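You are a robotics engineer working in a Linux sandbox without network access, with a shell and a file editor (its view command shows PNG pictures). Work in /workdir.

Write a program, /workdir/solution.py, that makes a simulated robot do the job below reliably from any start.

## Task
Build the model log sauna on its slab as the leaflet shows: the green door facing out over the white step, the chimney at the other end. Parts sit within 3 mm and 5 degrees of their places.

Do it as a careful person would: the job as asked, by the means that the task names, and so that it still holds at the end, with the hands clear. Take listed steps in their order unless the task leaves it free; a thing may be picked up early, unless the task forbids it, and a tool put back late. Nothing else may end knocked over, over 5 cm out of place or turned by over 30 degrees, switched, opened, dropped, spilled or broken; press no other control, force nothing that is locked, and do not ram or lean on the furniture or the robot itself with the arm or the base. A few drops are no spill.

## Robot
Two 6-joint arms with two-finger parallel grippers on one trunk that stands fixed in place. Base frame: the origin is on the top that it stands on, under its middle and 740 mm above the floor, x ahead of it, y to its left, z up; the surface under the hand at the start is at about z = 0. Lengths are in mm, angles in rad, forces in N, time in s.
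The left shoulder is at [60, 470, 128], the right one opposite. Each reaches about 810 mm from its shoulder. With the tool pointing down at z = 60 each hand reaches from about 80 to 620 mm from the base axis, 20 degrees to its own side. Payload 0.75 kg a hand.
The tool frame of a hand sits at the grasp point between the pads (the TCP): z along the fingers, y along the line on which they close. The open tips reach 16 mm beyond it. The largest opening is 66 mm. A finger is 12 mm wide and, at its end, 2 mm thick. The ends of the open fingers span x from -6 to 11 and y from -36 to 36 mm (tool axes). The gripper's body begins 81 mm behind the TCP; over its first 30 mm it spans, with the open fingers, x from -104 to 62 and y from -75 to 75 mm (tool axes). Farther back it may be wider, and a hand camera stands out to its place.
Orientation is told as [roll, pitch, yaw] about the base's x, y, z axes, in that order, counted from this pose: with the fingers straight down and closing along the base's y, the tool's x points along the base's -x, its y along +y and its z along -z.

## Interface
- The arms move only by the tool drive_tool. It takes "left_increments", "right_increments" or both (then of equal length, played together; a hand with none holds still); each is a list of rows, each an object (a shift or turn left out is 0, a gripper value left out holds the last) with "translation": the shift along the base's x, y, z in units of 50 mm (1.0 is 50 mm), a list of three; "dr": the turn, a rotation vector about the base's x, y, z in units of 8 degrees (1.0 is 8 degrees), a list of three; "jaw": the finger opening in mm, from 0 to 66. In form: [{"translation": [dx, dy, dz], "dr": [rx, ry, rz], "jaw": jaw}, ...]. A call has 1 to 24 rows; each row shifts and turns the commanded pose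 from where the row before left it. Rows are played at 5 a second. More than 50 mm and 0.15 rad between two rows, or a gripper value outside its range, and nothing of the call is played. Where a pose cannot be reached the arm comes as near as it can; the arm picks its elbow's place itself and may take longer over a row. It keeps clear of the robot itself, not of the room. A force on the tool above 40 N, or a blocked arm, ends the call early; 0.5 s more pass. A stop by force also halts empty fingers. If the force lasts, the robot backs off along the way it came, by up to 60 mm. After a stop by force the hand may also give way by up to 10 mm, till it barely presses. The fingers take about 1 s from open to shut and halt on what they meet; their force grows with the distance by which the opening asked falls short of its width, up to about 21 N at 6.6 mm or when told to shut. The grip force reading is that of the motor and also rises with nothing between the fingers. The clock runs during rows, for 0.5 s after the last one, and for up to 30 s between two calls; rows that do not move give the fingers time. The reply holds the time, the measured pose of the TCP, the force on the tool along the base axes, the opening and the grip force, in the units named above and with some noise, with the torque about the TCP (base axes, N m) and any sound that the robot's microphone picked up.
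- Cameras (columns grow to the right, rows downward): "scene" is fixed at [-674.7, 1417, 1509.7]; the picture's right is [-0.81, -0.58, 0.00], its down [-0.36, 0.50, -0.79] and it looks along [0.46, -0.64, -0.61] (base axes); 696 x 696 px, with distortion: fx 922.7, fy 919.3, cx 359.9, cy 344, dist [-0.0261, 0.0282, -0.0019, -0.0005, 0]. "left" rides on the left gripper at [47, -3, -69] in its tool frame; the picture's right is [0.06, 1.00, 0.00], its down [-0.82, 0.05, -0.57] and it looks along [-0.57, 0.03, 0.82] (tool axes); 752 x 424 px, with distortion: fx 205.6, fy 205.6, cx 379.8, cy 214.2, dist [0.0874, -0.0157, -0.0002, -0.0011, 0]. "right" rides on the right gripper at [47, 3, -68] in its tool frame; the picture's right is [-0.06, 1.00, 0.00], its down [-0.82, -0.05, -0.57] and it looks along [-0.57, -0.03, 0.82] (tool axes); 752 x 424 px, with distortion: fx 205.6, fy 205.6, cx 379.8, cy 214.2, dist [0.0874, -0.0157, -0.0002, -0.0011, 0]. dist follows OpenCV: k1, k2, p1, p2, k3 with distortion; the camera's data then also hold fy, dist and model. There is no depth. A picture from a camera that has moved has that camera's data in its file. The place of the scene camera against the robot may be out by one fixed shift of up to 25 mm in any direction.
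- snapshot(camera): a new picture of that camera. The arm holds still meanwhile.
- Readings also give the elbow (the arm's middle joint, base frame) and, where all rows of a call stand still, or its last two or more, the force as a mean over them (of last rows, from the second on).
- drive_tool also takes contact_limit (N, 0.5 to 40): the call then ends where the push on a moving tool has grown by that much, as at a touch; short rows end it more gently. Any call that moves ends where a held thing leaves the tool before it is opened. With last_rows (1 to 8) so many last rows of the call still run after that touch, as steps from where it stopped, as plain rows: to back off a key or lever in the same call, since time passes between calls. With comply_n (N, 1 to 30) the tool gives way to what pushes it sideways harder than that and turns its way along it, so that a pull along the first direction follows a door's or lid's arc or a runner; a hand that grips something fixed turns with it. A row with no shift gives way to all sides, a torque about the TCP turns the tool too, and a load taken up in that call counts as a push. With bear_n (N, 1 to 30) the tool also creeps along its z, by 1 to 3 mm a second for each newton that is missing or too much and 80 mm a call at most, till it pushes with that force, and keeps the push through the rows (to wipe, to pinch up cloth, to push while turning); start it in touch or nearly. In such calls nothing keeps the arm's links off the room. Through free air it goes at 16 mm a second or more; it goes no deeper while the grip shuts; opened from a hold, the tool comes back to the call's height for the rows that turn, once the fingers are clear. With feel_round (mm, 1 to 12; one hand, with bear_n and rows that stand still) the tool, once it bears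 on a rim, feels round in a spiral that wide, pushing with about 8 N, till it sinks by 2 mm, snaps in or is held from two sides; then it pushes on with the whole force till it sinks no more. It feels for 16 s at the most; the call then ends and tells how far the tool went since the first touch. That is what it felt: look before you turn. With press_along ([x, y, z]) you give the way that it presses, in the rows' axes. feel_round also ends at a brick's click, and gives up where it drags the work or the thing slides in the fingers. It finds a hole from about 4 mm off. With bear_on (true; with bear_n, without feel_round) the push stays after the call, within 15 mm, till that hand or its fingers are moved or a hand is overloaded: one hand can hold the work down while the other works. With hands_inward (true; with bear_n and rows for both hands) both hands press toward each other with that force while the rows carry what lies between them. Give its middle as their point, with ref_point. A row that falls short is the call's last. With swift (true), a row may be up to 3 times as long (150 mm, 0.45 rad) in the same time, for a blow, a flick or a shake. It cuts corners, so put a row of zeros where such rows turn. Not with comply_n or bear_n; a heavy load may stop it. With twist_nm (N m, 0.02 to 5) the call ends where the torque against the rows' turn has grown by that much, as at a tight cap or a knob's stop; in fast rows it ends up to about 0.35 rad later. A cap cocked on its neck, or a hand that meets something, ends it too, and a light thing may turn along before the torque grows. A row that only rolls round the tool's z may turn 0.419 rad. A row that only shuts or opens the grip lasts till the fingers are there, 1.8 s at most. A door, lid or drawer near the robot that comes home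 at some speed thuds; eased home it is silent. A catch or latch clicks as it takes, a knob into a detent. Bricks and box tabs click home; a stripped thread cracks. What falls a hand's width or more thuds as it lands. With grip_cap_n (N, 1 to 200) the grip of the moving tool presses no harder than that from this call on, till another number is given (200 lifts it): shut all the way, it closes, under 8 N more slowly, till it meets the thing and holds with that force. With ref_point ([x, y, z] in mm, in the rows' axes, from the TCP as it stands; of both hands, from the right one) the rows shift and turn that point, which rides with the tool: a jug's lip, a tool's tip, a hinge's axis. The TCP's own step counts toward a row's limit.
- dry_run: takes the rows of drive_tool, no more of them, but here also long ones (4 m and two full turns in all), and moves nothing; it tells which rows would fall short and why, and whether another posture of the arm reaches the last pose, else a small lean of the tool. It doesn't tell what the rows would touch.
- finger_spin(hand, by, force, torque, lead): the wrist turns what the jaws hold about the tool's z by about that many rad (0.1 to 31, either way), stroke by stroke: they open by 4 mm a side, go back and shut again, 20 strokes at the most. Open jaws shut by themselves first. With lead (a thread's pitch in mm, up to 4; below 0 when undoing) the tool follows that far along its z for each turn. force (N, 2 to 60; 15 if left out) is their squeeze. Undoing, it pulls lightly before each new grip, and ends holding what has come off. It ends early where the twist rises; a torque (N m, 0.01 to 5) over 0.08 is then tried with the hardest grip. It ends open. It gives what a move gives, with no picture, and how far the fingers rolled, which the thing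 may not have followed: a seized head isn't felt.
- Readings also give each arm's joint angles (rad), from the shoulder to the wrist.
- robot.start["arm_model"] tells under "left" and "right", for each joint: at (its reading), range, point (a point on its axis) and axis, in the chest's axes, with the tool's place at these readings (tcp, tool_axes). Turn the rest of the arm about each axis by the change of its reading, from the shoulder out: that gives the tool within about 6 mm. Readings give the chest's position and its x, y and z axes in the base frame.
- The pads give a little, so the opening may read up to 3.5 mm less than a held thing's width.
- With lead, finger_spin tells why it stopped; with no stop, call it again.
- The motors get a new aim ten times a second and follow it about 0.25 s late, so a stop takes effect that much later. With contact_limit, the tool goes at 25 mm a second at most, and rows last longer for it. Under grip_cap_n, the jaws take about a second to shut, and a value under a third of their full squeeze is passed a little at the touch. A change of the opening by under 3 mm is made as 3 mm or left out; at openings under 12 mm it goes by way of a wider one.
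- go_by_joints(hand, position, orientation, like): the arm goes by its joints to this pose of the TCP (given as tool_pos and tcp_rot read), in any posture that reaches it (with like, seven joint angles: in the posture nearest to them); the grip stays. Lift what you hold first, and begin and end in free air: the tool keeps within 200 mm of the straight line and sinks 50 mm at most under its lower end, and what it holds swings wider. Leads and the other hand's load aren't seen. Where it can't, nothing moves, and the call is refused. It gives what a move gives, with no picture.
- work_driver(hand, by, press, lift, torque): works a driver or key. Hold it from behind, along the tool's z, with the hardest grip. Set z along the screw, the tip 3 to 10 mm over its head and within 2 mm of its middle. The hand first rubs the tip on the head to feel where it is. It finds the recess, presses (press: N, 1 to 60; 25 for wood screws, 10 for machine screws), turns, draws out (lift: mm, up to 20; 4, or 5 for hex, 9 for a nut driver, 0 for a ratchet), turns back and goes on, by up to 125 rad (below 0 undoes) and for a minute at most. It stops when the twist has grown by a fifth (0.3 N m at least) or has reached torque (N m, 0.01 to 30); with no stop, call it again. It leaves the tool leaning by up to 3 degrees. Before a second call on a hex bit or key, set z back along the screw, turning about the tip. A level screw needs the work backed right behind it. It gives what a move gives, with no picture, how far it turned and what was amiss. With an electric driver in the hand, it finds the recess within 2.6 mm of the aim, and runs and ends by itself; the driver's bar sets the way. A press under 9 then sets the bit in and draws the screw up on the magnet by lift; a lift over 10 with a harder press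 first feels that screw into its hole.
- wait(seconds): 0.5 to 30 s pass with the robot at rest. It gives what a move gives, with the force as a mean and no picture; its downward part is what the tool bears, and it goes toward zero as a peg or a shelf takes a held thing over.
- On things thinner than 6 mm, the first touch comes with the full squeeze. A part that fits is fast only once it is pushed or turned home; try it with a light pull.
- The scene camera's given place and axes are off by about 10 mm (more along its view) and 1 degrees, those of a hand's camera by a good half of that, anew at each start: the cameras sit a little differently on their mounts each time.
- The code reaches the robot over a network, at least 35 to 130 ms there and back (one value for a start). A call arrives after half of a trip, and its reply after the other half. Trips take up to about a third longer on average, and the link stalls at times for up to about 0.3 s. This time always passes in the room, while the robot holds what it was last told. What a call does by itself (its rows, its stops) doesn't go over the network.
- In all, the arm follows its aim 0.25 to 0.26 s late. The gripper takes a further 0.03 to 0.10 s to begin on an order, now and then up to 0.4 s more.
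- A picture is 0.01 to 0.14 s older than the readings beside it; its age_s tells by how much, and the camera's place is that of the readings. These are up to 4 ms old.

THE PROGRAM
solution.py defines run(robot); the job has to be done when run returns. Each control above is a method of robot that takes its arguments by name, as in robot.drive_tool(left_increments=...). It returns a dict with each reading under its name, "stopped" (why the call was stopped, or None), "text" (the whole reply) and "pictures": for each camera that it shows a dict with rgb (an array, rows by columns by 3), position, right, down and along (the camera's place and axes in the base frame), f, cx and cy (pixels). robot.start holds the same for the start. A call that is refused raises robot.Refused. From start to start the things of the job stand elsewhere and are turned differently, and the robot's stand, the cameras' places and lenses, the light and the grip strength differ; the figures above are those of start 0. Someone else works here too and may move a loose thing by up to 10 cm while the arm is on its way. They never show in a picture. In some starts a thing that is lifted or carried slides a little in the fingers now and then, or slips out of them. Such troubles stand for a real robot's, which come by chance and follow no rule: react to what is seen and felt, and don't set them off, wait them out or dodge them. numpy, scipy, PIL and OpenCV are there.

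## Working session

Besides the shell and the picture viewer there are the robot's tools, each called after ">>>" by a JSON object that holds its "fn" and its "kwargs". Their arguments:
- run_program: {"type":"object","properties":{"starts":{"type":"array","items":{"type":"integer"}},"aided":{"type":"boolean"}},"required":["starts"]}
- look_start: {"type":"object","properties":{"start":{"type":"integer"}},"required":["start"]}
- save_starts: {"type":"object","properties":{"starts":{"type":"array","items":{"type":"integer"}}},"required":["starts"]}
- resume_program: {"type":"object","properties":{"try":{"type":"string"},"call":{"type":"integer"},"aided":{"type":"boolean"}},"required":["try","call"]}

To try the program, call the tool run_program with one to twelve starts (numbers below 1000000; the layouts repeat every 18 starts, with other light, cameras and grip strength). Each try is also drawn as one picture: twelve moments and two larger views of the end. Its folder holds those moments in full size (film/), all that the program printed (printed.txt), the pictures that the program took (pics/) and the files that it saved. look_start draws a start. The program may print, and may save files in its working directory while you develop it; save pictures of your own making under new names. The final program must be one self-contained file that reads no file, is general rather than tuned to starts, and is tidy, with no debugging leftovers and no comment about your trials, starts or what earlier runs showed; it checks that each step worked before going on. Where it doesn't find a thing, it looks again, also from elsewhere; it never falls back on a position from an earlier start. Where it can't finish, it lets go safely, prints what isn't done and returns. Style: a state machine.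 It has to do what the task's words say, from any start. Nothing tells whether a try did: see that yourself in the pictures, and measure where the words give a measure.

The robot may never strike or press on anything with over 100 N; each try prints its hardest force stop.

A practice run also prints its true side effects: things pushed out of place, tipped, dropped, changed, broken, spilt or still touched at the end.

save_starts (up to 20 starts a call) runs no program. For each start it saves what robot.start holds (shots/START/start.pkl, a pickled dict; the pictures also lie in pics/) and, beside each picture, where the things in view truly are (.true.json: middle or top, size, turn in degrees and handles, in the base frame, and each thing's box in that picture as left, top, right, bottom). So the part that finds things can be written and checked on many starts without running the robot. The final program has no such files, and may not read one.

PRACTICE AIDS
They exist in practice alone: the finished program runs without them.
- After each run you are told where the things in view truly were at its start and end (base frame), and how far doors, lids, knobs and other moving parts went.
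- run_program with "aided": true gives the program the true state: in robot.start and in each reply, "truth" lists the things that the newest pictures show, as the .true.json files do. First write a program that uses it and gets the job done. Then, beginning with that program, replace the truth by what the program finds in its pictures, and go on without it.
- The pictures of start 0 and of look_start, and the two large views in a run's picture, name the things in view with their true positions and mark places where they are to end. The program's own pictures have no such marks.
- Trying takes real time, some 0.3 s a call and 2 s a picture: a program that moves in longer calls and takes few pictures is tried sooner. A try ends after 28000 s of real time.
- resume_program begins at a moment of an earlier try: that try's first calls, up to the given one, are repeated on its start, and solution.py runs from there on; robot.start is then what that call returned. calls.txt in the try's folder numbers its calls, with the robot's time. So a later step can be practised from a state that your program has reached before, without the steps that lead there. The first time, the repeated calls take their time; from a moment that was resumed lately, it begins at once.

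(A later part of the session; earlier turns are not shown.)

>>> {"fn": "run_program", "kwargs": {"starts": [181,184,185,187,189,190,192,193,195,197]}}

```text
start 181: the program ran to its end; ended at 969 s after 522 calls; force stops 0; side effects: none; picture: runs/016_start181/film.png
truly, at the start (base frame, mm): slate slab middle [266.0, -2.0, 15.0], turned -109.0 degrees; long log middle [325.0, 162.0, 12.0], turned 3.0 degrees; long log middle [307.0, -160.0, 12.0], turned 1.0 degrees; door log middle [219.0, 357.0, 12.0], turned -9.0 degrees; short log middle [149.0, -279.0, 12.0], turned -105.0 degrees; long log middle [326.0, 211.0, 12.0], turned -5.0 degrees; long log middle [369.0, -206.0, 12.0], turned 5.0 degrees; door log middle [386.0, 404.0, 12.0], turned -105.0 degrees; short log middle [329.0, -440.0, 12.0], turned 88.0 degrees; long log middle [311.0, 263.0, 12.0], turned 4.0 degrees; long log middle [302.0, -276.0, 12.0], turned 6.0 degrees; gable middle [555.0, 439.0, 28.0], turned 62.0 degrees; gable middle [478.0, -473.0, 28.0], turned -10.0 degrees; ridge beam middle [527.0, 168.0, 9.0], turned 87.0 degrees; model roof middle [619.0, -279.0, 34.0], turned -9.0 degrees; model chimney middle [466.0, 154.0, 23.0], turned -31.0 degrees
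truly, at the end (base frame, mm): slate slab middle [266.0, -2.0, 15.0], turned -109.0 degrees; long log middle [292.0, 47.0, 30.0], turned -19.0 degrees; long log middle [256.0, -57.0, 30.0], turned -19.0 degrees; door log middle [205.0, 18.0, 66.0], turned -109.0 degrees; short log middle [340.0, -27.0, 42.0], turned -109.0 degrees; long log middle [291.0, 47.0, 54.0], turned -19.0 degrees; long log middle [256.0, -57.0, 54.0], turned -19.0 degrees; door log middle [206.0, 18.0, 42.0], turned -109.0 degrees; short log middle [339.0, -28.0, 66.0], turned 71.0 degrees; long log middle [314.0, 98.0, 13.0], turned -14.0 degrees; long log middle [255.0, -57.0, 78.0], turned -19.0 degrees; gable middle [206.0, 17.0, 105.0], turned 71.0 degrees; gable middle [478.0, -473.0, 28.0], turned -10.0 degrees; ridge beam middle [527.0, 168.0, 9.0], turned 87.0 degrees; model roof middle [619.0, -279.0, 34.0], turned -9.0 degrees; model chimney middle [466.0, 154.0, 23.0], turned -31.0 degrees
Not placed: gable, beam, roof, chimney
real 2004 cpu 223 sim 968 calls 522 pics 125 STOP@316 recover@316 search@318 search@380 search@393 search@406 search@419 search@432 search@445 search@458 search@471 search@484 search@497 search@510

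start 184: the program ran to its end; ended at 1410 s after 816 calls; force stops 0; side effects: none; picture: runs/016_start184/film.png
truly, at the start (base frame, mm): slate slab middle [346.0, -15.0, 15.0], turned -89.0 degrees; long log middle [356.0, 128.0, 12.0], turned -164.0 degrees; long log middle [330.0, -146.0, 12.0], turned 2.0 degrees; door log middle [237.0, 399.0, 12.0], turned -25.0 degrees; short log middle [174.0, -333.0, 12.0], turned -51.0 degrees; long log middle [375.0, 213.0, 12.0], turned -1.0 degrees; long log middle [214.0, -199.0, 12.0], turned 0.0 degrees; door log middle [376.0, 376.0, 12.0], turned -84.0 degrees; short log middle [319.0, -416.0, 12.0], turned 61.0 degrees; long log middle [286.0, 257.0, 12.0], turned 0.0 degrees; long log middle [348.0, -254.0, 12.0], turned -2.0 degrees; gable middle [447.0, 386.0, 28.0], turned -106.0 degrees; gable middle [406.0, -396.0, 28.0], turned 94.0 degrees; ridge beam middle [605.0, 352.0, 9.0], turned 69.0 degrees; model roof middle [581.0, -388.0, 34.0], turned 175.0 degrees; model chimney middle [493.0, 135.0, 23.0], turned 114.0 degrees
truly, at the end (base frame, mm): slate slab middle [346.0, -15.0, 15.0], turned -89.0 degrees; long log middle [353.0, 40.0, 30.0], turned -179.0 degrees; long log middle [355.0, -70.0, 30.0], turned 1.0 degrees; door log middle [282.0, -15.0, 66.0], turned -89.0 degrees; short log middle [424.0, -14.0, 66.0], turned -89.0 degrees; long log middle [353.0, 41.0, 54.0], turned 1.0 degrees; long log middle [355.0, -70.0, 78.0], turned 1.0 degrees; door log middle [282.0, -15.0, 42.0], turned -89.0 degrees; short log middle [424.0, -14.0, 42.0], turned 91.0 degrees; long log middle [354.0, 40.0, 78.0], turned 1.0 degrees; long log middle [354.0, -69.0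, 54.0], turned 1.0 degrees; gable middle [415.0, -14.0, 99.0], turned -89.0 degrees; gable middle [284.0, -16.0, 106.0], turned 91.0 degrees; ridge beam middle [354.0, -15.0, 125.0], turned 1.0 degrees; model roof middle [354.0, -16.0, 129.0], turned -89.0 degrees; model chimney middle [493.0, 135.0, 23.0], turned 114.0 degrees
Not placed: roof, chimney
real 3039 cpu 345 sim 1410 calls 816 pics 176 set_aside@232

start 185: the program ran to its end; ended at 926 s after 526 calls; force stops 0; side effects: none; picture: runs/016_start185/film.png
truly, at the start (base frame, mm): slate slab middle [340.0, -22.0, 15.0], turned -94.0 degrees; long log middle [308.0, 117.0, 12.0], turned -8.0 degrees; long log middle [305.0, -162.0, 12.0], turned -3.0 degrees; door log middle [286.0, 400.0, 12.0], turned 91.0 degrees; short log middle [196.0, -290.0, 12.0], turned -178.0 degrees; long log middle [268.0, 192.0, 12.0], turned 171.0 degrees; long log middle [171.0, -208.0, 12.0], turned -180.0 degrees; door log middle [336.0, 420.0, 12.0], turned -83.0 degrees; short log middle [321.0, -360.0, 12.0], turned -87.0 degrees; long log middle [338.0, 250.0, 12.0], turned 1.0 degrees; long log middle [316.0, -249.0, 12.0], turned 1.0 degrees; gable middle [437.0, 451.0, 28.0], turned -102.0 degrees; gable middle [414.0, -379.0, 28.0], turned -81.0 degrees; ridge beam middle [500.0, 393.0, 9.0], turned -97.0 degrees; model roof middle [594.0, -351.0, 34.0], turned -117.0 degrees; model chimney middle [479.0, 107.0, 23.0], turned 107.0 degrees
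truly, at the end (base frame, mm): slate slab middle [340.0, -21.0, 15.0], turned -94.0 degrees; long log middle [352.0, 33.0, 30.0], turned -3.0 degrees; long log middle [345.0, -77.0, 30.0], turned -3.0 degrees; door log middle [279.0, -17.0, 66.0], turned -93.0 degrees; short log middle [419.0, -26.0, 42.0], turned 86.0 degrees; long log middle [353.0, 33.0, 54.0], turned 177.0 degrees; long log middle [346.0, -77.0, 54.0], turned 177.0 degrees; door log middle [278.0, -17.0, 42.0], turned -94.0 degrees; short log middle [420.0, -26.0, 66.0], turned -93.0 degrees; long log middle [354.0, 34.0, 78.0], turned -3.0 degrees; long log middle [347.0, -76.0, 78.0], turned -3.0 degrees; gable middle [281.0, -17.0, 106.0], turned -94.0 degrees; model roof middle [351.0, -21.0, 124.0], turned -93.0 degrees; model chimney middle [401.0, -24.0, 167.0], turned 86.0 degrees
The sauna is built.
real 1988 cpu 194 sim 926 calls 526 pics 104 recover@498

start 187: the program ran to its end; ended at 851 s after 478 calls; force stops 0; side effects: none; picture: runs/016_start187/film.png
truly, at the start (base frame, mm): slate slab middle [345.0, -4.0, 15.0], turned -85.0 degrees; long log middle [304.0, 135.0, 12.0], turned -8.0 degrees; long log middle [313.0, -139.0, 12.0], turned 7.0 degrees; door log middle [230.0, 348.0, 12.0], turned 134.0 degrees; short log middle [247.0, -340.0, 12.0], turned 0.0 degrees; long log middle [284.0, 208.0, 12.0], turned 2.0 degrees; long log middle [304.0, -212.0, 12.0], turned 1.0 degrees; door log middle [359.0, 470.0, 12.0], turned -98.0 degrees; short log middle [359.0, -375.0, 12.0], turned -93.0 degrees; long log middle [335.0, 254.0, 12.0], turned 0.0 degrees; long log middle [287.0, -260.0, 12.0], turned -5.0 degrees; gable middle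 [439.0, 388.0, 28.0], turned -95.0 degrees; gable middle [452.0, -395.0, 28.0], turned -82.0 degrees; ridge beam middle [497.0, 270.0, 9.0], turned 81.0 degrees; model roof middle [617.0, -355.0, 34.0], turned -15.0 degrees; model chimney middle [471.0, 140.0, 23.0], turned -119.0 degrees
truly, at the end (base frame, mm): slate slab middle [345.0, -4.0, 15.0], turned -85.0 degrees; long log middle [348.0, 51.0, 30.0], turned 5.0 degrees; long log middle [357.0, -59.0, 30.0], turned 5.0 degrees; door log middle [282.0, -10.0, 66.0], turned -86.0 degrees; long log middle [349.0, 51.0, 54.0], turned 5.0 degrees; long log middle [357.0, -59.0, 54.0], turned 5.0 degrees; door log middle [282.0, -10.0, 42.0], turned -86.0 degrees; short log middle [423.0, 2.0, 42.0], turned -86.0 degrees; long log middle [349.0, 50.0, 78.0], turned 4.0 degrees; long log middle [358.0, -60.0, 78.0], turned 4.0 degrees; gable middle [284.0, -10.0, 106.0], turned -86.0 degrees; model roof middle [355.0, -5.0, 124.0], turned -86.0 degrees; model chimney middle [404.0, -1.0, 167.0], turned -86.0 degrees
The sauna is built.
real 1835 cpu 193 sim 851 calls 478 pics 99

start 189: the program ran to its end; ended at 916 s after 509 calls; force stops 0; side effects: none; picture: runs/016_start189/film.png
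truly, at the start (base frame, mm): slate slab middle [339.0, -16.0, 15.0], turned -88.0 degrees; long log middle [347.0, 143.0, 12.0], turned 16.0 degrees; long log middle [332.0, -144.0, 12.0], turned -4.0 degrees; door log middle [227.0, 359.0, 12.0], turned -134.0 degrees; short log middle [212.0, -380.0, 12.0], turned -35.0 degrees; long log middle [306.0, 207.0, 12.0], turned 179.0 degrees; long log middle [250.0, -203.0, 12.0], turned -3.0 degrees; door log middle [334.0, 424.0, 12.0], turned -81.0 degrees; short log middle [328.0, -460.0, 12.0], turned 77.0 degrees; long log middle [271.0, 261.0, 12.0], turned 5.0 degrees; long log middle [108.0, -128.0, 12.0], turned -161.0 degrees; gable middle [408.0, 363.0, 28.0], turned 84.0 degrees; gable middle [441.0, -385.0, 28.0], turned -83.0 degrees; ridge beam middle [479.0, 275.0, 9.0], turned -90.0 degrees; model roof middle [644.0, -361.0, 34.0], turned -176.0 degrees; model chimney middle [525.0, 188.0, 23.0], turned 81.0 degrees
truly, at the end (base frame, mm): slate slab middle [339.0, -16.0, 15.0], turned -88.0 degrees; long log middle [345.0, 38.0, 30.0], turned 2.0 degrees; long log middle [349.0, -72.0, 30.0], turned 2.0 degrees; door log middle [276.0, -19.0, 66.0], turned -88.0 degrees; short log middle [417.0, -14.0, 66.0], turned -88.0 degrees; long log middle [345.0, 39.0, 54.0], turned -178.0 degrees; long log middle [349.0, -71.0, 54.0], turned 2.0 degrees; door log middle [276.0, -19.0, 42.0], turned -88.0 degrees; short log middle [417.0, -14.0, 42.0], turned 92.0 degrees; long log middle [346.0, 39.0, 78.0], turned 2.0 degrees; long log middle [350.0, -71.0, 78.0], turned -178.0 degrees; gable middle [277.0, -18.0, 106.0], turned -88.0 degrees; model roof middle [348.0, -16.0, 124.0], turned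 -88.0 degrees; model chimney middle [398.0, -14.0, 167.0], turned 2.0 degrees
The sauna is built.
real 1967 cpu 211 sim 916 calls 509 pics 107 search@70

start 190: the program ran to its end; ended at 934 s after 512 calls; force stops 0; side effects: none; picture: runs/016_start190/film.png
truly, at the start (base frame, mm): slate slab middle [304.0, 24.0, 15.0], turned 88.0 degrees; long log middle [335.0, 152.0, 12.0], turned -3.0 degrees; long log middle [241.0, -125.0, 12.0], turned -17.0 degrees; door log middle [257.0, 389.0, 12.0], turned -100.0 degrees; short log middle [213.0, -362.0, 12.0], turned 120.0 degrees; long log middle [338.0, 207.0, 12.0], turned -3.0 degrees; long log middle [264.0, -215.0, 12.0], turned -2.0 degrees; door log middle [333.0, 413.0, 12.0], turned -87.0 degrees; short log middle [319.0, -382.0, 12.0], turned -106.0 degrees; long log middle [256.0, 255.0, 12.0], turned 4.0 degrees; long log middle [348.0, -258.0, 12.0], turned -2.0 degrees; gable middle [400.0, 409.0, 28.0], turned -93.0 degrees; gable middle [416.0, -367.0, 28.0], turned -99.0 degrees; ridge beam middle [502.0, 339.0, 9.0], turned 92.0 degrees; model roof middle [596.0, -282.0, 34.0], turned -176.0 degrees; model chimney middle [489.0, 27.0, 23.0], turned 27.0 degrees
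truly, at the end (base frame, mm): slate slab middle [304.0, 24.0, 15.0], turned 88.0 degrees; long log middle [298.0, 79.0, 30.0], turned -2.0 degrees; long log middle [294.0, -31.0, 30.0], turned -2.0 degrees; door log middle [368.0, 23.0, 66.0], turned 88.0 degrees; short log middle [227.0, 28.0, 66.0], turned 88.0 degrees; long log middle [298.0, 80.0, 54.0], turned -2.0 degrees; long log middle [298.0, 80.0, 78.0], turned -2.0 degrees; door log middle [367.0, 22.0, 42.0], turned 88.0 degrees; short log middle [226.0, 27.0, 42.0], turned -92.0 degrees; long log middle [294.0, -30.0, 54.0], turned -2.0 degrees; long log middle [294.0, -30.0, 78.0], turned -2.0 degrees; gable middle [366.0, 22.0, 106.0], turned -92.0 degrees; model roof middle [296.0, 25.0, 124.0], turned 88.0 degrees; model chimney middle [246.0, 27.0, 167.0], turned 88.0 degrees
The sauna is built.
real 2084 cpu 205 sim 934 calls 512 pics 107 search@267

start 192: the program ran to its end; ended at 777 s after 425 calls; force stops 0; side effects: none; picture: runs/016_start192/film.png
truly, at the start (base frame, mm): slate slab middle [316.0, -42.0, 15.0], turned -98.0 degrees; long log middle [206.0, 99.0, 12.0], turned 0.0 degrees; long log middle [320.0, -185.0, 12.0], turned -1.0 degrees; door log middle [114.0, 334.0, 12.0], turned -161.0 degrees; short log middle [228.0, -531.0, 12.0], turned 91.0 degrees; long log middle [247.0, 152.0, 12.0], turned 7.0 degrees; long log middle [281.0, -228.0, 12.0], turned 1.0 degrees; door log middle [366.0, 327.0, 12.0], turned -80.0 degrees; short log middle [308.0, -469.0, 12.0], turned -87.0 degrees; long log middle [265.0, 212.0, 12.0], turned 3.0 degrees; long log middle [237.0, -286.0, 12.0], turned -179.0 degrees; gable middle [413.0,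 461.0, 28.0], turned -5.0 degrees; gable middle [370.0, -467.0, 28.0], turned -102.0 degrees; ridge beam middle [465.0, 227.0, 9.0], turned -90.0 degrees; model roof middle [558.0, -442.0, 34.0], turned 148.0 degrees; model chimney middle [476.0, 59.0, 23.0], turned -97.0 degrees
truly, at the end (base frame, mm): slate slab middle [316.0, -42.0, 15.0], turned -98.0 degrees; long log middle [332.0, 12.0, 30.0], turned -8.0 degrees; long log middle [316.0, -97.0, 30.0], turned -8.0 degrees; door log middle [114.0, 334.0, 12.0], turned -161.0 degrees; short log middle [394.0, -53.0, 66.0], turned 82.0 degrees; long log middle [332.0, 11.0, 54.0], turned -8.0 degrees; long log middle [316.0, -97.0, 54.0], turned -8.0 degrees; door log middle [254.0, -32.0, 42.0], turned -98.0 degrees; short log middle [394.0, -53.0, 42.0], turned -98.0 degrees; long log middle [265.0, 212.0, 12.0], turned 3.0 degrees; long log middle [237.0, -286.0, 12.0], turned -179.0 degrees; gable middle [413.0, 461.0, 28.0], turned -5.0 degrees; gable middle [370.0, -467.0, 28.0], turned -102.0 degrees; ridge beam middle [465.0, 227.0, 9.0], turned -90.0 degrees; model roof middle [558.0, -442.0, 34.0], turned 148.0 degrees; model chimney middle [463.0, -238.0, 23.0], turned -120.0 degrees
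Not placed: door, long, long, gable, gable, beam, roof, chimney
real 1647 cpu 194 sim 776 calls 425 pics 96 search@92 search@263 search@277 search@291 search@305 search@319 recover@360 recover@366 recover@372 recover@378 recover@384 recover@390 recover@396 recover@402 recover@408 recover@414 recover@420

start 193: the program ran to its end; ended at 941 s after 434 calls; force stops 0; side effects: none; picture: runs/016_start193/film.png
truly, at the start (base frame, mm): slate slab middle [344.0, -80.0, 15.0], turned -88.0 degrees; long log middle [236.0, 70.0, 12.0], turned 169.0 degrees; long log middle [396.0, -213.0, 12.0], turned 1.0 degrees; door log middle [184.0, 312.0, 12.0], turned -78.0 degrees; short log middle [237.0, -430.0, 12.0], turned -17.0 degrees; long log middle [240.0, 140.0, 12.0], turned -2.0 degrees; long log middle [367.0, -260.0, 12.0], turned -1.0 degrees; door log middle [291.0, 335.0, 12.0], turned -104.0 degrees; short log middle [394.0, -429.0, 12.0], turned -89.0 degrees; long log middle [329.0, 217.0, 12.0], turned 2.0 degrees; long log middle [314.0, -308.0, 12.0], turned 0.0 degrees; gable middle [464.0, 388.0, 28.0], turned -91.0 degrees; gable middle [439.0, -437.0, 28.0], turned -87.0 degrees; ridge beam middle [556.0, 262.0, 9.0], turned 8.0 degrees; model roof middle [614.0, -444.0, 34.0], turned -126.0 degrees; model chimney middle [393.0, 52.0, 23.0], turned 103.0 degrees
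truly, at the end (base frame, mm): slate slab middle [344.0, -80.0, 15.0], turned -88.0 degrees; long log middle [349.0, -26.0, 54.0], turned -178.0 degrees; long log middle [354.0, -135.0, 30.0], turned 2.0 degrees; door log middle [280.0, -84.0, 42.0], turned -88.0 degrees; short log middle [421.0, -78.0, 42.0], turned -88.0 degrees; long log middle [240.0, 140.0, 12.0], turned -2.0 degrees; long log middle [349.0, -25.0, 30.0], turned 2.0 degrees; door log middle [280.0, -84.0, 66.0], turned -88.0 degrees; short log middle [394.0, -429.0, 12.0], turned -89.0 degrees; long log middle [329.0, 217.0, 12.0], turned 2.0 degrees; long log middle [354.0, -136.0, 54.0], turned 2.0 degrees; gable middle [464.0, 388.0, 28.0], turned -91.0 degrees; gable middle [439.0, -437.0, 28.0], turned -87.0 degrees; ridge beam middle [142.0, -160.0, 9.0], turned -91.0 degrees; model roof middle [614.0, -444.0, 34.0], turned -126.0 degrees; model chimney middle [393.0, 52.0, 23.0], turned 103.0 degrees
Not placed: short, long, long, gable, gable, beam, roof, chimney
real 1949 cpu 297 sim 941 calls 434 pics 107 search@282 search@296 search@310 search@324 search@338 search@352 search@366 search@380 search@394 search@408 search@422

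start 195: the program ran to its end; ended at 972 s after 518 calls; force stops 0; side effects: none; picture: runs/016_start195/film.png
truly, at the start (base frame, mm): slate slab middle [302.0, -2.0, 15.0], turned 2.0 degrees; long log middle [353.0, 151.0, 12.0], turned -6.0 degrees; long log middle [279.0, -166.0, 12.0], turned 4.0 degrees; door log middle [303.0, 399.0, 12.0], turned -93.0 degrees; short log middle [173.0, -329.0, 12.0], turned -175.0 degrees; long log middle [272.0, 204.0, 12.0], turned -2.0 degrees; long log middle [377.0, -210.0, 12.0], turned -1.0 degrees; door log middle [363.0, 421.0, 12.0], turned -78.0 degrees; short log middle [329.0, -373.0, 12.0], turned -110.0 degrees; long log middle [348.0, 253.0, 12.0], turned 0.0 degrees; long log middle [319.0, -257.0, 12.0], turned -2.0 degrees; gable middle [240.0, 398.0, 28.0], turned 101.0 degrees; gable middle [404.0, -370.0, 28.0], turned -83.0 degrees; ridge beam middle [487.0, 258.0, 9.0], turned -88.0 degrees; model roof middle [588.0, -354.0, 34.0], turned 104.0 degrees; model chimney middle [408.0, 201.0, 23.0], turned 172.0 degrees
truly, at the end (base frame, mm): slate slab middle [302.0, -2.0, 15.0], turned 2.0 degrees; long log middle [247.0, 5.0, 30.0], turned -88.0 degrees; long log middle [357.0, 9.0, 54.0], turned -88.0 degrees; door log middle [304.0, -65.0, 42.0], turned 2.0 degrees; long log middle [357.0, 8.0, 30.0], turned 92.0 degrees; long log middle [248.0, 5.0, 54.0], turned 92.0 degrees; door log middle [305.0, -64.0, 66.0], turned 2.0 degrees; long log middle [248.0, 6.0, 78.0], turned -88.0 degrees; long log middle [358.0, 10.0, 78.0], turned -88.0 degrees; gable middle [301.0, 78.0, 106.0], turned 2.0 degrees; gable middle [305.0, -62.0, 106.0], turned 2.0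 degrees; ridge beam middle [303.0, 8.0, 126.0], turned -88.0 degrees; model roof middle [303.0, 8.0, 124.0], turned 2.0 degrees; model chimney middle [301.0, 58.0, 167.0], turned -178.0 degrees
The sauna is built.
real 2034 cpu 225 sim 972 calls 518 pics 109 search@320

start 197: the program ran to its end; ended at 1029 s after 607 calls; force stops 0; side effects: none; picture: runs/016_start197/film.png
truly, at the start (base frame, mm): slate slab middle [250.0, 15.0, 15.0], turned 83.0 degrees; long log middle [271.0, 166.0, 12.0], turned -4.0 degrees; long log middle [237.0, -139.0, 12.0], turned 0.0 degrees; door log middle [165.0, 336.0, 12.0], turned 83.0 degrees; short log middle [228.0, -369.0, 12.0], turned 137.0 degrees; long log middle [317.0, 211.0, 12.0], turned 2.0 degrees; long log middle [248.0, -201.0, 12.0], turned 2.0 degrees; door log middle [250.0, 360.0, 12.0], turned -110.0 degrees; short log middle [341.0, -404.0, 12.0], turned -78.0 degrees; long log middle [353.0, 254.0, 12.0], turned 0.0 degrees; long log middle [340.0, -252.0, 12.0], turned 1.0 degrees; gable middle [537.0, 397.0, 28.0], turned 11.0 degrees; gable middle [409.0, -420.0, 28.0], turned 84.0 degrees; ridge beam middle [522.0, 182.0, 9.0], turned 84.0 degrees; model roof middle [622.0, -328.0, 34.0], turned -113.0 degrees; model chimney middle [439.0, 93.0, 23.0], turned 37.0 degrees
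truly, at the end (base frame, mm): slate slab middle [250.0, 15.0, 15.0], turned 83.0 degrees; long log middle [249.0, 70.0, 30.0], turned -7.0 degrees; long log middle [235.0, -39.0, 30.0], turned -7.0 degrees; door log middle [313.0, 8.0, 42.0], turned 83.0 degrees; short log middle [172.0, 25.0, 66.0], turned -97.0 degrees; long log middle [248.0, 71.0, 54.0], turned -7.0 degrees; long log middle [235.0, -38.0, 54.0], turned -7.0 degrees; door log middle [312.0, 8.0, 66.0], turned 83.0 degrees; short log middle [173.0, 25.0, 42.0], turned -97.0 degrees; long log middle [234.0, -38.0, 78.0], turned -7.0 degrees; gable middle [310.0, 8.0, 106.0], turned 83.0 degrees; model roof middle [240.0, 16.0, 124.0], turned 83.0 degrees; model chimney middle [190.0, 22.0, 167.0], turned -7.0 degrees
The sauna is built.
real 2222 cpu 234 sim 1029 calls 607 pics 124
```

```bash
cd /workdir; for s in 181 184 192 193; do python dev/sum.py 016_start$s | cut -c1-260; done
```

```text
== 016_start181
66 lo2 l 0 A... L0.6 v25:0.89/114 T[-0.1 0.4 -0.4 -0. 0.3 -0.]
95 lo5 r 0 A.. L0.6 v30:0.62/114 v31:0.87/80 v32:0.90/77 T[-0.5 -0.4 0.5 0.7 0.1 -0.1]
127 sh9 r 7! A.. L2.4 L1.8 v37:0.91/102 T[0.5 0.1 1. 0.1 -1. -0.]
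159 do6 l 0 A... L3.1 L3. v43:0.80/105 T[0.3 0.7 0.8 0. -0.3 0.1]
186 lo4 l 0 A.. L2.1 L2. v48:0.94/108 T[0.3 -0.5 1.4 -0.1 -1.1 0.4]
210 lo3 r 0 A..!.. L0.7 v55:0.74/107 T[-0.3 0.3 0.3 -0. 0.4 0.3]
248 do7 l 0 A.. L1.4 L0.1 v60:0.85/102 T[-0. -0.4 -0.4 -0.1 -0.5 -0.3]
274 sh8 r 7 A.. L2.6 L-0.7 v65:0.75/95 T[0.2 -0.8 0.5 0.1 0.5 -0.]
303 lo1 l 0 <STOPPED stopped in row 8 (left hand): the held thing left the tool; th> RECOVER@316 <FORGET lo1 [305.3 101.3 115.2]> SEARCH@318 T[0.6 0.7 -1. 0.1 -0.6 0.1]
329 lo0 r 0 A.. L0.5 v75:0.82/99 T[0.3 -0.3 0.3 -0. 0.7 0.1]
352 ga11 l 0 A.. L3.8 L3.7 v80:0.98/83 T[-1. 0.6 0.7 0.3 0.6 0.3]
375 ga10 r -7 <FORGET ga10 [478.8 -471.4 -0.1]> SEARCH@380
390 ga10 r -7 <FORGET ga10 [478.4 -471.2 -0.1]> SEARCH@393
403 ga10 r -7 <FORGET ga10 [478.2 -471.1 -0.2]> SEARCH@406
416 ga10 r -7 <FORGET ga10 [478.5 -471.3 -0.2]> SEARCH@419
429 ga10 r -7 <FORGET ga10 [478.5 -471.1 -0.2]> SEARCH@432
442 ga10 r -7 <FORGET ga10 [478.4 -471.1 -0.2]> SEARCH@445
455 ga10 r -7 <FORGET ga10 [478.3 -471.2 -0.2]> SEARCH@458
468 ga10 r -7 <FORGET ga10 [478.4 -471.3 -0.2]> SEARCH@471
481 ga10 r -7 <FORGET ga10 [478.4 -471.2 -0.2]> SEARCH@484
494 ga10 r -7 <FORGET ga10 [478.3 -471.1 -0.2]> SEARCH@497
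507 ga10 r -7 <FORGET ga10 [478.4 -471.3 -0.2]> SEARCH@510 FINISH@520
== 016_start184
66 lo4 r 0 A.. L3.3 L3.2 v24:0.97/117 T[-0.1 0. 0.4 -0. -0.1 -0.2]
88 lo2 l 0 A.. L1.5 L0.6 v29:0.98/113 T[0.7 -0.4 0.7 0. -0.2 -0.5]
113 do7 l 7 A.. L4.2 L3.5 v34:0.93/110 T[-0.3 -0.1 0.6 0.3 -0.4 -0.4]
137 sh9 r 15 A.. L4.4 L4.2 v39:0.91/116 T[-0.4 0.1 0.5 0. -0.6 -0.6]
166 lo0 r 0 A.. L-0.5 v44:0.90/108 T[0. -0.6 1. 0. -0.4 -0.5]
188 lo3 l 0 A.. L3.8 L1.2 v49:0.96/108 F[0.1 0.4 2. -0.2 -1.1 0.1] v50:0.85/52 v51:0.90/54 T[0.1 0.3 0.4 -0.3 -0.1 0.1]
220 do6 l -7 A. SET_ASIDE@232 A.. L0.5 v57:0.72/136
244 do6 l 7 A.. L2.2 L1.5 v62:0.88/104 T[0.4 -0.3 0.9 0.2 -0.6 -0.1]
267 sh8 r 22 <NOTE right hand out of reach, approached as far as the arm can: row 5 > <NOTE right hand out of reach, approached as far as the arm can: row 1 > <NOTE right hand out of reach, approached as far as the arm can: row 1 > <NOTE right hand out of reac
294 lo5 r 0 A.. L-0.3 v72:0.91/106 T[0.2 -0.7 1.2 0.1 -0.7 0.]
315 lo1 l 7 A.. L2.4 L1.7 v77:0.91/101 T[0.1 -0.6 0.6 0. -0.9 -0.2]
339 ga10 r 7 A... L1.9 L1.9 v83:0.75/88 T[-1. 0.3 0.5 -0.3 0.1 0.]
371 ga11 l 22 A.!.. L1.2 L0.3 v89:0.91/102 T[-0.1 0.6 -0.2 0.1 -0.6 0.2]
418 be12 l -22 A... L5.1 L4.7 v95:0.77/97 T[-0.1 -1. 1.2 0.2 0.3 -0.1]
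453 ro13 r 15 A... L6.7 L6.4 v101:0.55/248 v102:0.59/216 v103:0.21/211 F[-2.3 3.2 6.4 4.2 0.1 -0.3]
497 ro13 r 22 A.. L6.6 L6.4 v108:0.43/252 v109:0.58/215 v110:0.23/204 F[-2.3 4.8 6.5 4.1 0.2 -0.3]
526 ro13 r 22 A.. L6.7 L6.3 v115:0.79/250 v116:0.76/218 v117:0.72/208 F[-0.5 0.8 6.4 3.7 0.6 -0.3]
559 ro13 r 22 A.. L7.1 L6.3 v122:0.77/253 v123:0.69/219 v124:0.51/208 F[-1.8 1.5 5.9 3.9 0. 0.2]
588 ro13 r 22 A.. L6.4 L6.2 v129:0.86/253 v130:0.72/223 v131:0.32/212 F[0.6 2.7 6.6 3.2 0.7 0.5]
618 ro13 r 22 A.. L6.3 L6.1 v136:0.77/242 v137:0.76/220 v138:0.70/210 F[0.2 -0.5 6.3 3.4 0.6 0.6]
650 ro13 r 22 A.. L6.4 L6.3 v143:0.58/248 v144:0.73/221 v145:0.44/216 F[1.1 1.3 6.6 3.4 0.5 0.8]
678 ro13 r 22 A.. L8.4 L6.1 v150:0.46/244 v151:0.71/217 v152:0.48/210 F[-0.8 1.6 5.9 3.8 0.1 0.1]
714 ro13 r 22! A.. L8.7 L7.4 v157:0.86/242 v158:0.76/217 v159:0.71/208 F[0.1 1.5 6.2 3.6 0.5 -0.4]
747 ro13 r 22 A.. L5.6 L5.2 v164:0.87/252 v165:0.77/218 v166:0.76/209 F[0.1 0. 5.8 3.9 0.2 -0.3]
777 ro13 r 22 A.. L9.3 L9.2 A.. L9. L7.3 v173:0.89/247 v174:0.72/220 v175:0.39/210 F[0.3 1.8 6. 3.9 0.4 -0.2] FINISH@814
== 016_start192
66 ch14 r 38 table A.. L-0.2 v24:0.97/59
89 lo5 r 0 <FORGET lo5 [317.9 -187. 11.4]> SEARCH@92
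102 lo5 r 0 A.. L0.8 v33:0.93/116 T[0.1 -0. 0.5 0. -0. 0.2]
125 lo4 l 7 A.. L1.9 L0.8 v38:0.84/123 T[0.2 0.3 0.2 -0.1 0.1 -0.3]
155 do6 l 7 A.. L1.2 L0.9 v43:0.91/114 T[0.1 -0. 1.4 0.2 -0.5 0.5]
178 sh8 r -7! A.. L3.4 L0.7 v48:0.85/99 T[0.4 -0.2 0.7 0.1 -0.5 0.3]
205 lo2 r 0 A.. L-0.4 v53:0.92/106 T[-0.1 -0.2 -0. 0. 0.2 -0.3]
226 lo3 l 7 A... L5. L1.2 v59:0.97/114 T[0.4 -0.4 1. 0.1 -0.7 -0.2]
258 sh9 r 7 <FORGET sh9 [223. -532.6 10.7]> SEARCH@263
273 sh9 r 7 <FORGET sh9 [223.7 -533. 10.7]> SEARCH@277
287 sh9 r 7 <FORGET sh9 [223.8 -532.7 10.7]> SEARCH@291
301 sh9 r 7 <FORGET sh9 [223.7 -532.9 10.7]> SEARCH@305
315 sh9 r 7 <FORGET sh9 [223.7 -532.8 10.7]> SEARCH@319
329 sh9 r 7 A.. L6.3 L5.1 v84:0.93/105 T[0.3 -0.2 0.5 -0.1 0.6 0.2]
353 do7 l -15 <NOTE left hand out of reach, approached as far as the arm can: row 3 (> RECOVER@360
362 do7 l -15 <NOTE left hand out of reach, approached as far as the arm can: row 2 (> RECOVER@366
368 do7 l -15 <NOTE left hand out of reach, approached as far as the arm can: row 2 (> RECOVER@372
374 do7 l -15 <NOTE left hand out of reach, approached as far as the arm can: row 2 (> RECOVER@378
380 do7 l -15 <NOTE left hand out of reach, approached as far as the arm can: row 2 (> RECOVER@384
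386 do7 l -15 <NOTE left hand out of reach, approached as far as the arm can: row 2 (> RECOVER@390
392 do7 l -15 <NOTE left hand out of reach, approached as far as the arm can: row 2 (> RECOVER@396
398 do7 l -15 <NOTE left hand out of reach, approached as far as the arm can: row 2 (> RECOVER@402
404 do7 l -15 <NOTE left hand out of reach, approached as far as the arm can: row 2 (> RECOVER@408
410 do7 l -22 <NOTE left hand out of reach, approached as far as the arm can: row 3 (> RECOVER@414
416 do7 l -22 <NOTE left hand out of reach, approached as far as the arm can: row 2 (> RECOVER@420 FINISH@422
== 016_start193
66 be12 l -22 table A.. L1.8 L1.5 v24:0.85/53
90 lo3 r 0 A.. L1.4 L0.1 v29:0.86/113 T[0.2 0. 1.3 0. -0.4 -0.3]
117 lo5 r 7 A.. L2.7 L0.7 v34:0.82/122 T[0.4 0.2 1.4 0.1 -0.8 -0.1]
141 sh9 r 7 A... L2.2 L1.9 v40:0.79/103 T[-0.6 -0.6 1.3 -0.1 1. -0.1]
168 do6 l -15 A... L3. L2.6 v46:0.89/95 T[-0.7 -0.1 0.3 0.2 0.1 0.2]
199 lo4 r 0 A... L0.4 v52:0.84/110 T[0.1 -1. 0.8 0.1 -0.5 -0.2]
230 lo2 r -7 A.. L0.3 v57:0.95/105 T[-0.2 -1.1 1. 0.1 0.8 -0.2]
254 do7 l 15 A.. L2.5 L1.9 v62:0.83/116 T[0.4 0.3 0.1 0.1 -0.4 -0.]
277 ga11 r 0 table <FORGET ga11 [440.5 -435.6 0.3]> SEARCH@282
292 ga11 r 0 table <FORGET ga11 [440.5 -436.2 0.3]> SEARCH@296
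306 ga11 r 0 table <FORGET ga11 [440.5 -436.3 0.3]> SEARCH@310
320 ga11 r 0 table <FORGET ga11 [440.7 -436.3 0.3]> SEARCH@324
334 ga11 r 0 table <FORGET ga11 [440.7 -436.3 0.3]> <FORGET sh8 [396. -429.5 19.1]> SEARCH@338
348 ga11 r 0 table <FORGET ga11 [440.8 -436.2 0.3]> SEARCH@352
362 ga11 r 0 table <FORGET ga11 [440.7 -436.3 0.3]> SEARCH@366
376 ga11 r 0 table <FORGET ga11 [440.7 -436.3 0.3]> SEARCH@380
390 ga11 r 0 table <FORGET ga11 [440.8 -436.2 0.3]> SEARCH@394
404 ga11 r 0 table <FORGET ga11 [440.8 -436.3 0.3]> <FORGET sh8 [396.2 -429.8 22.9]> SEARCH@408
418 ga11 r 0 table <FORGET ga11 [440.7 -436.3 0.3]> SEARCH@422 FINISH@432
```

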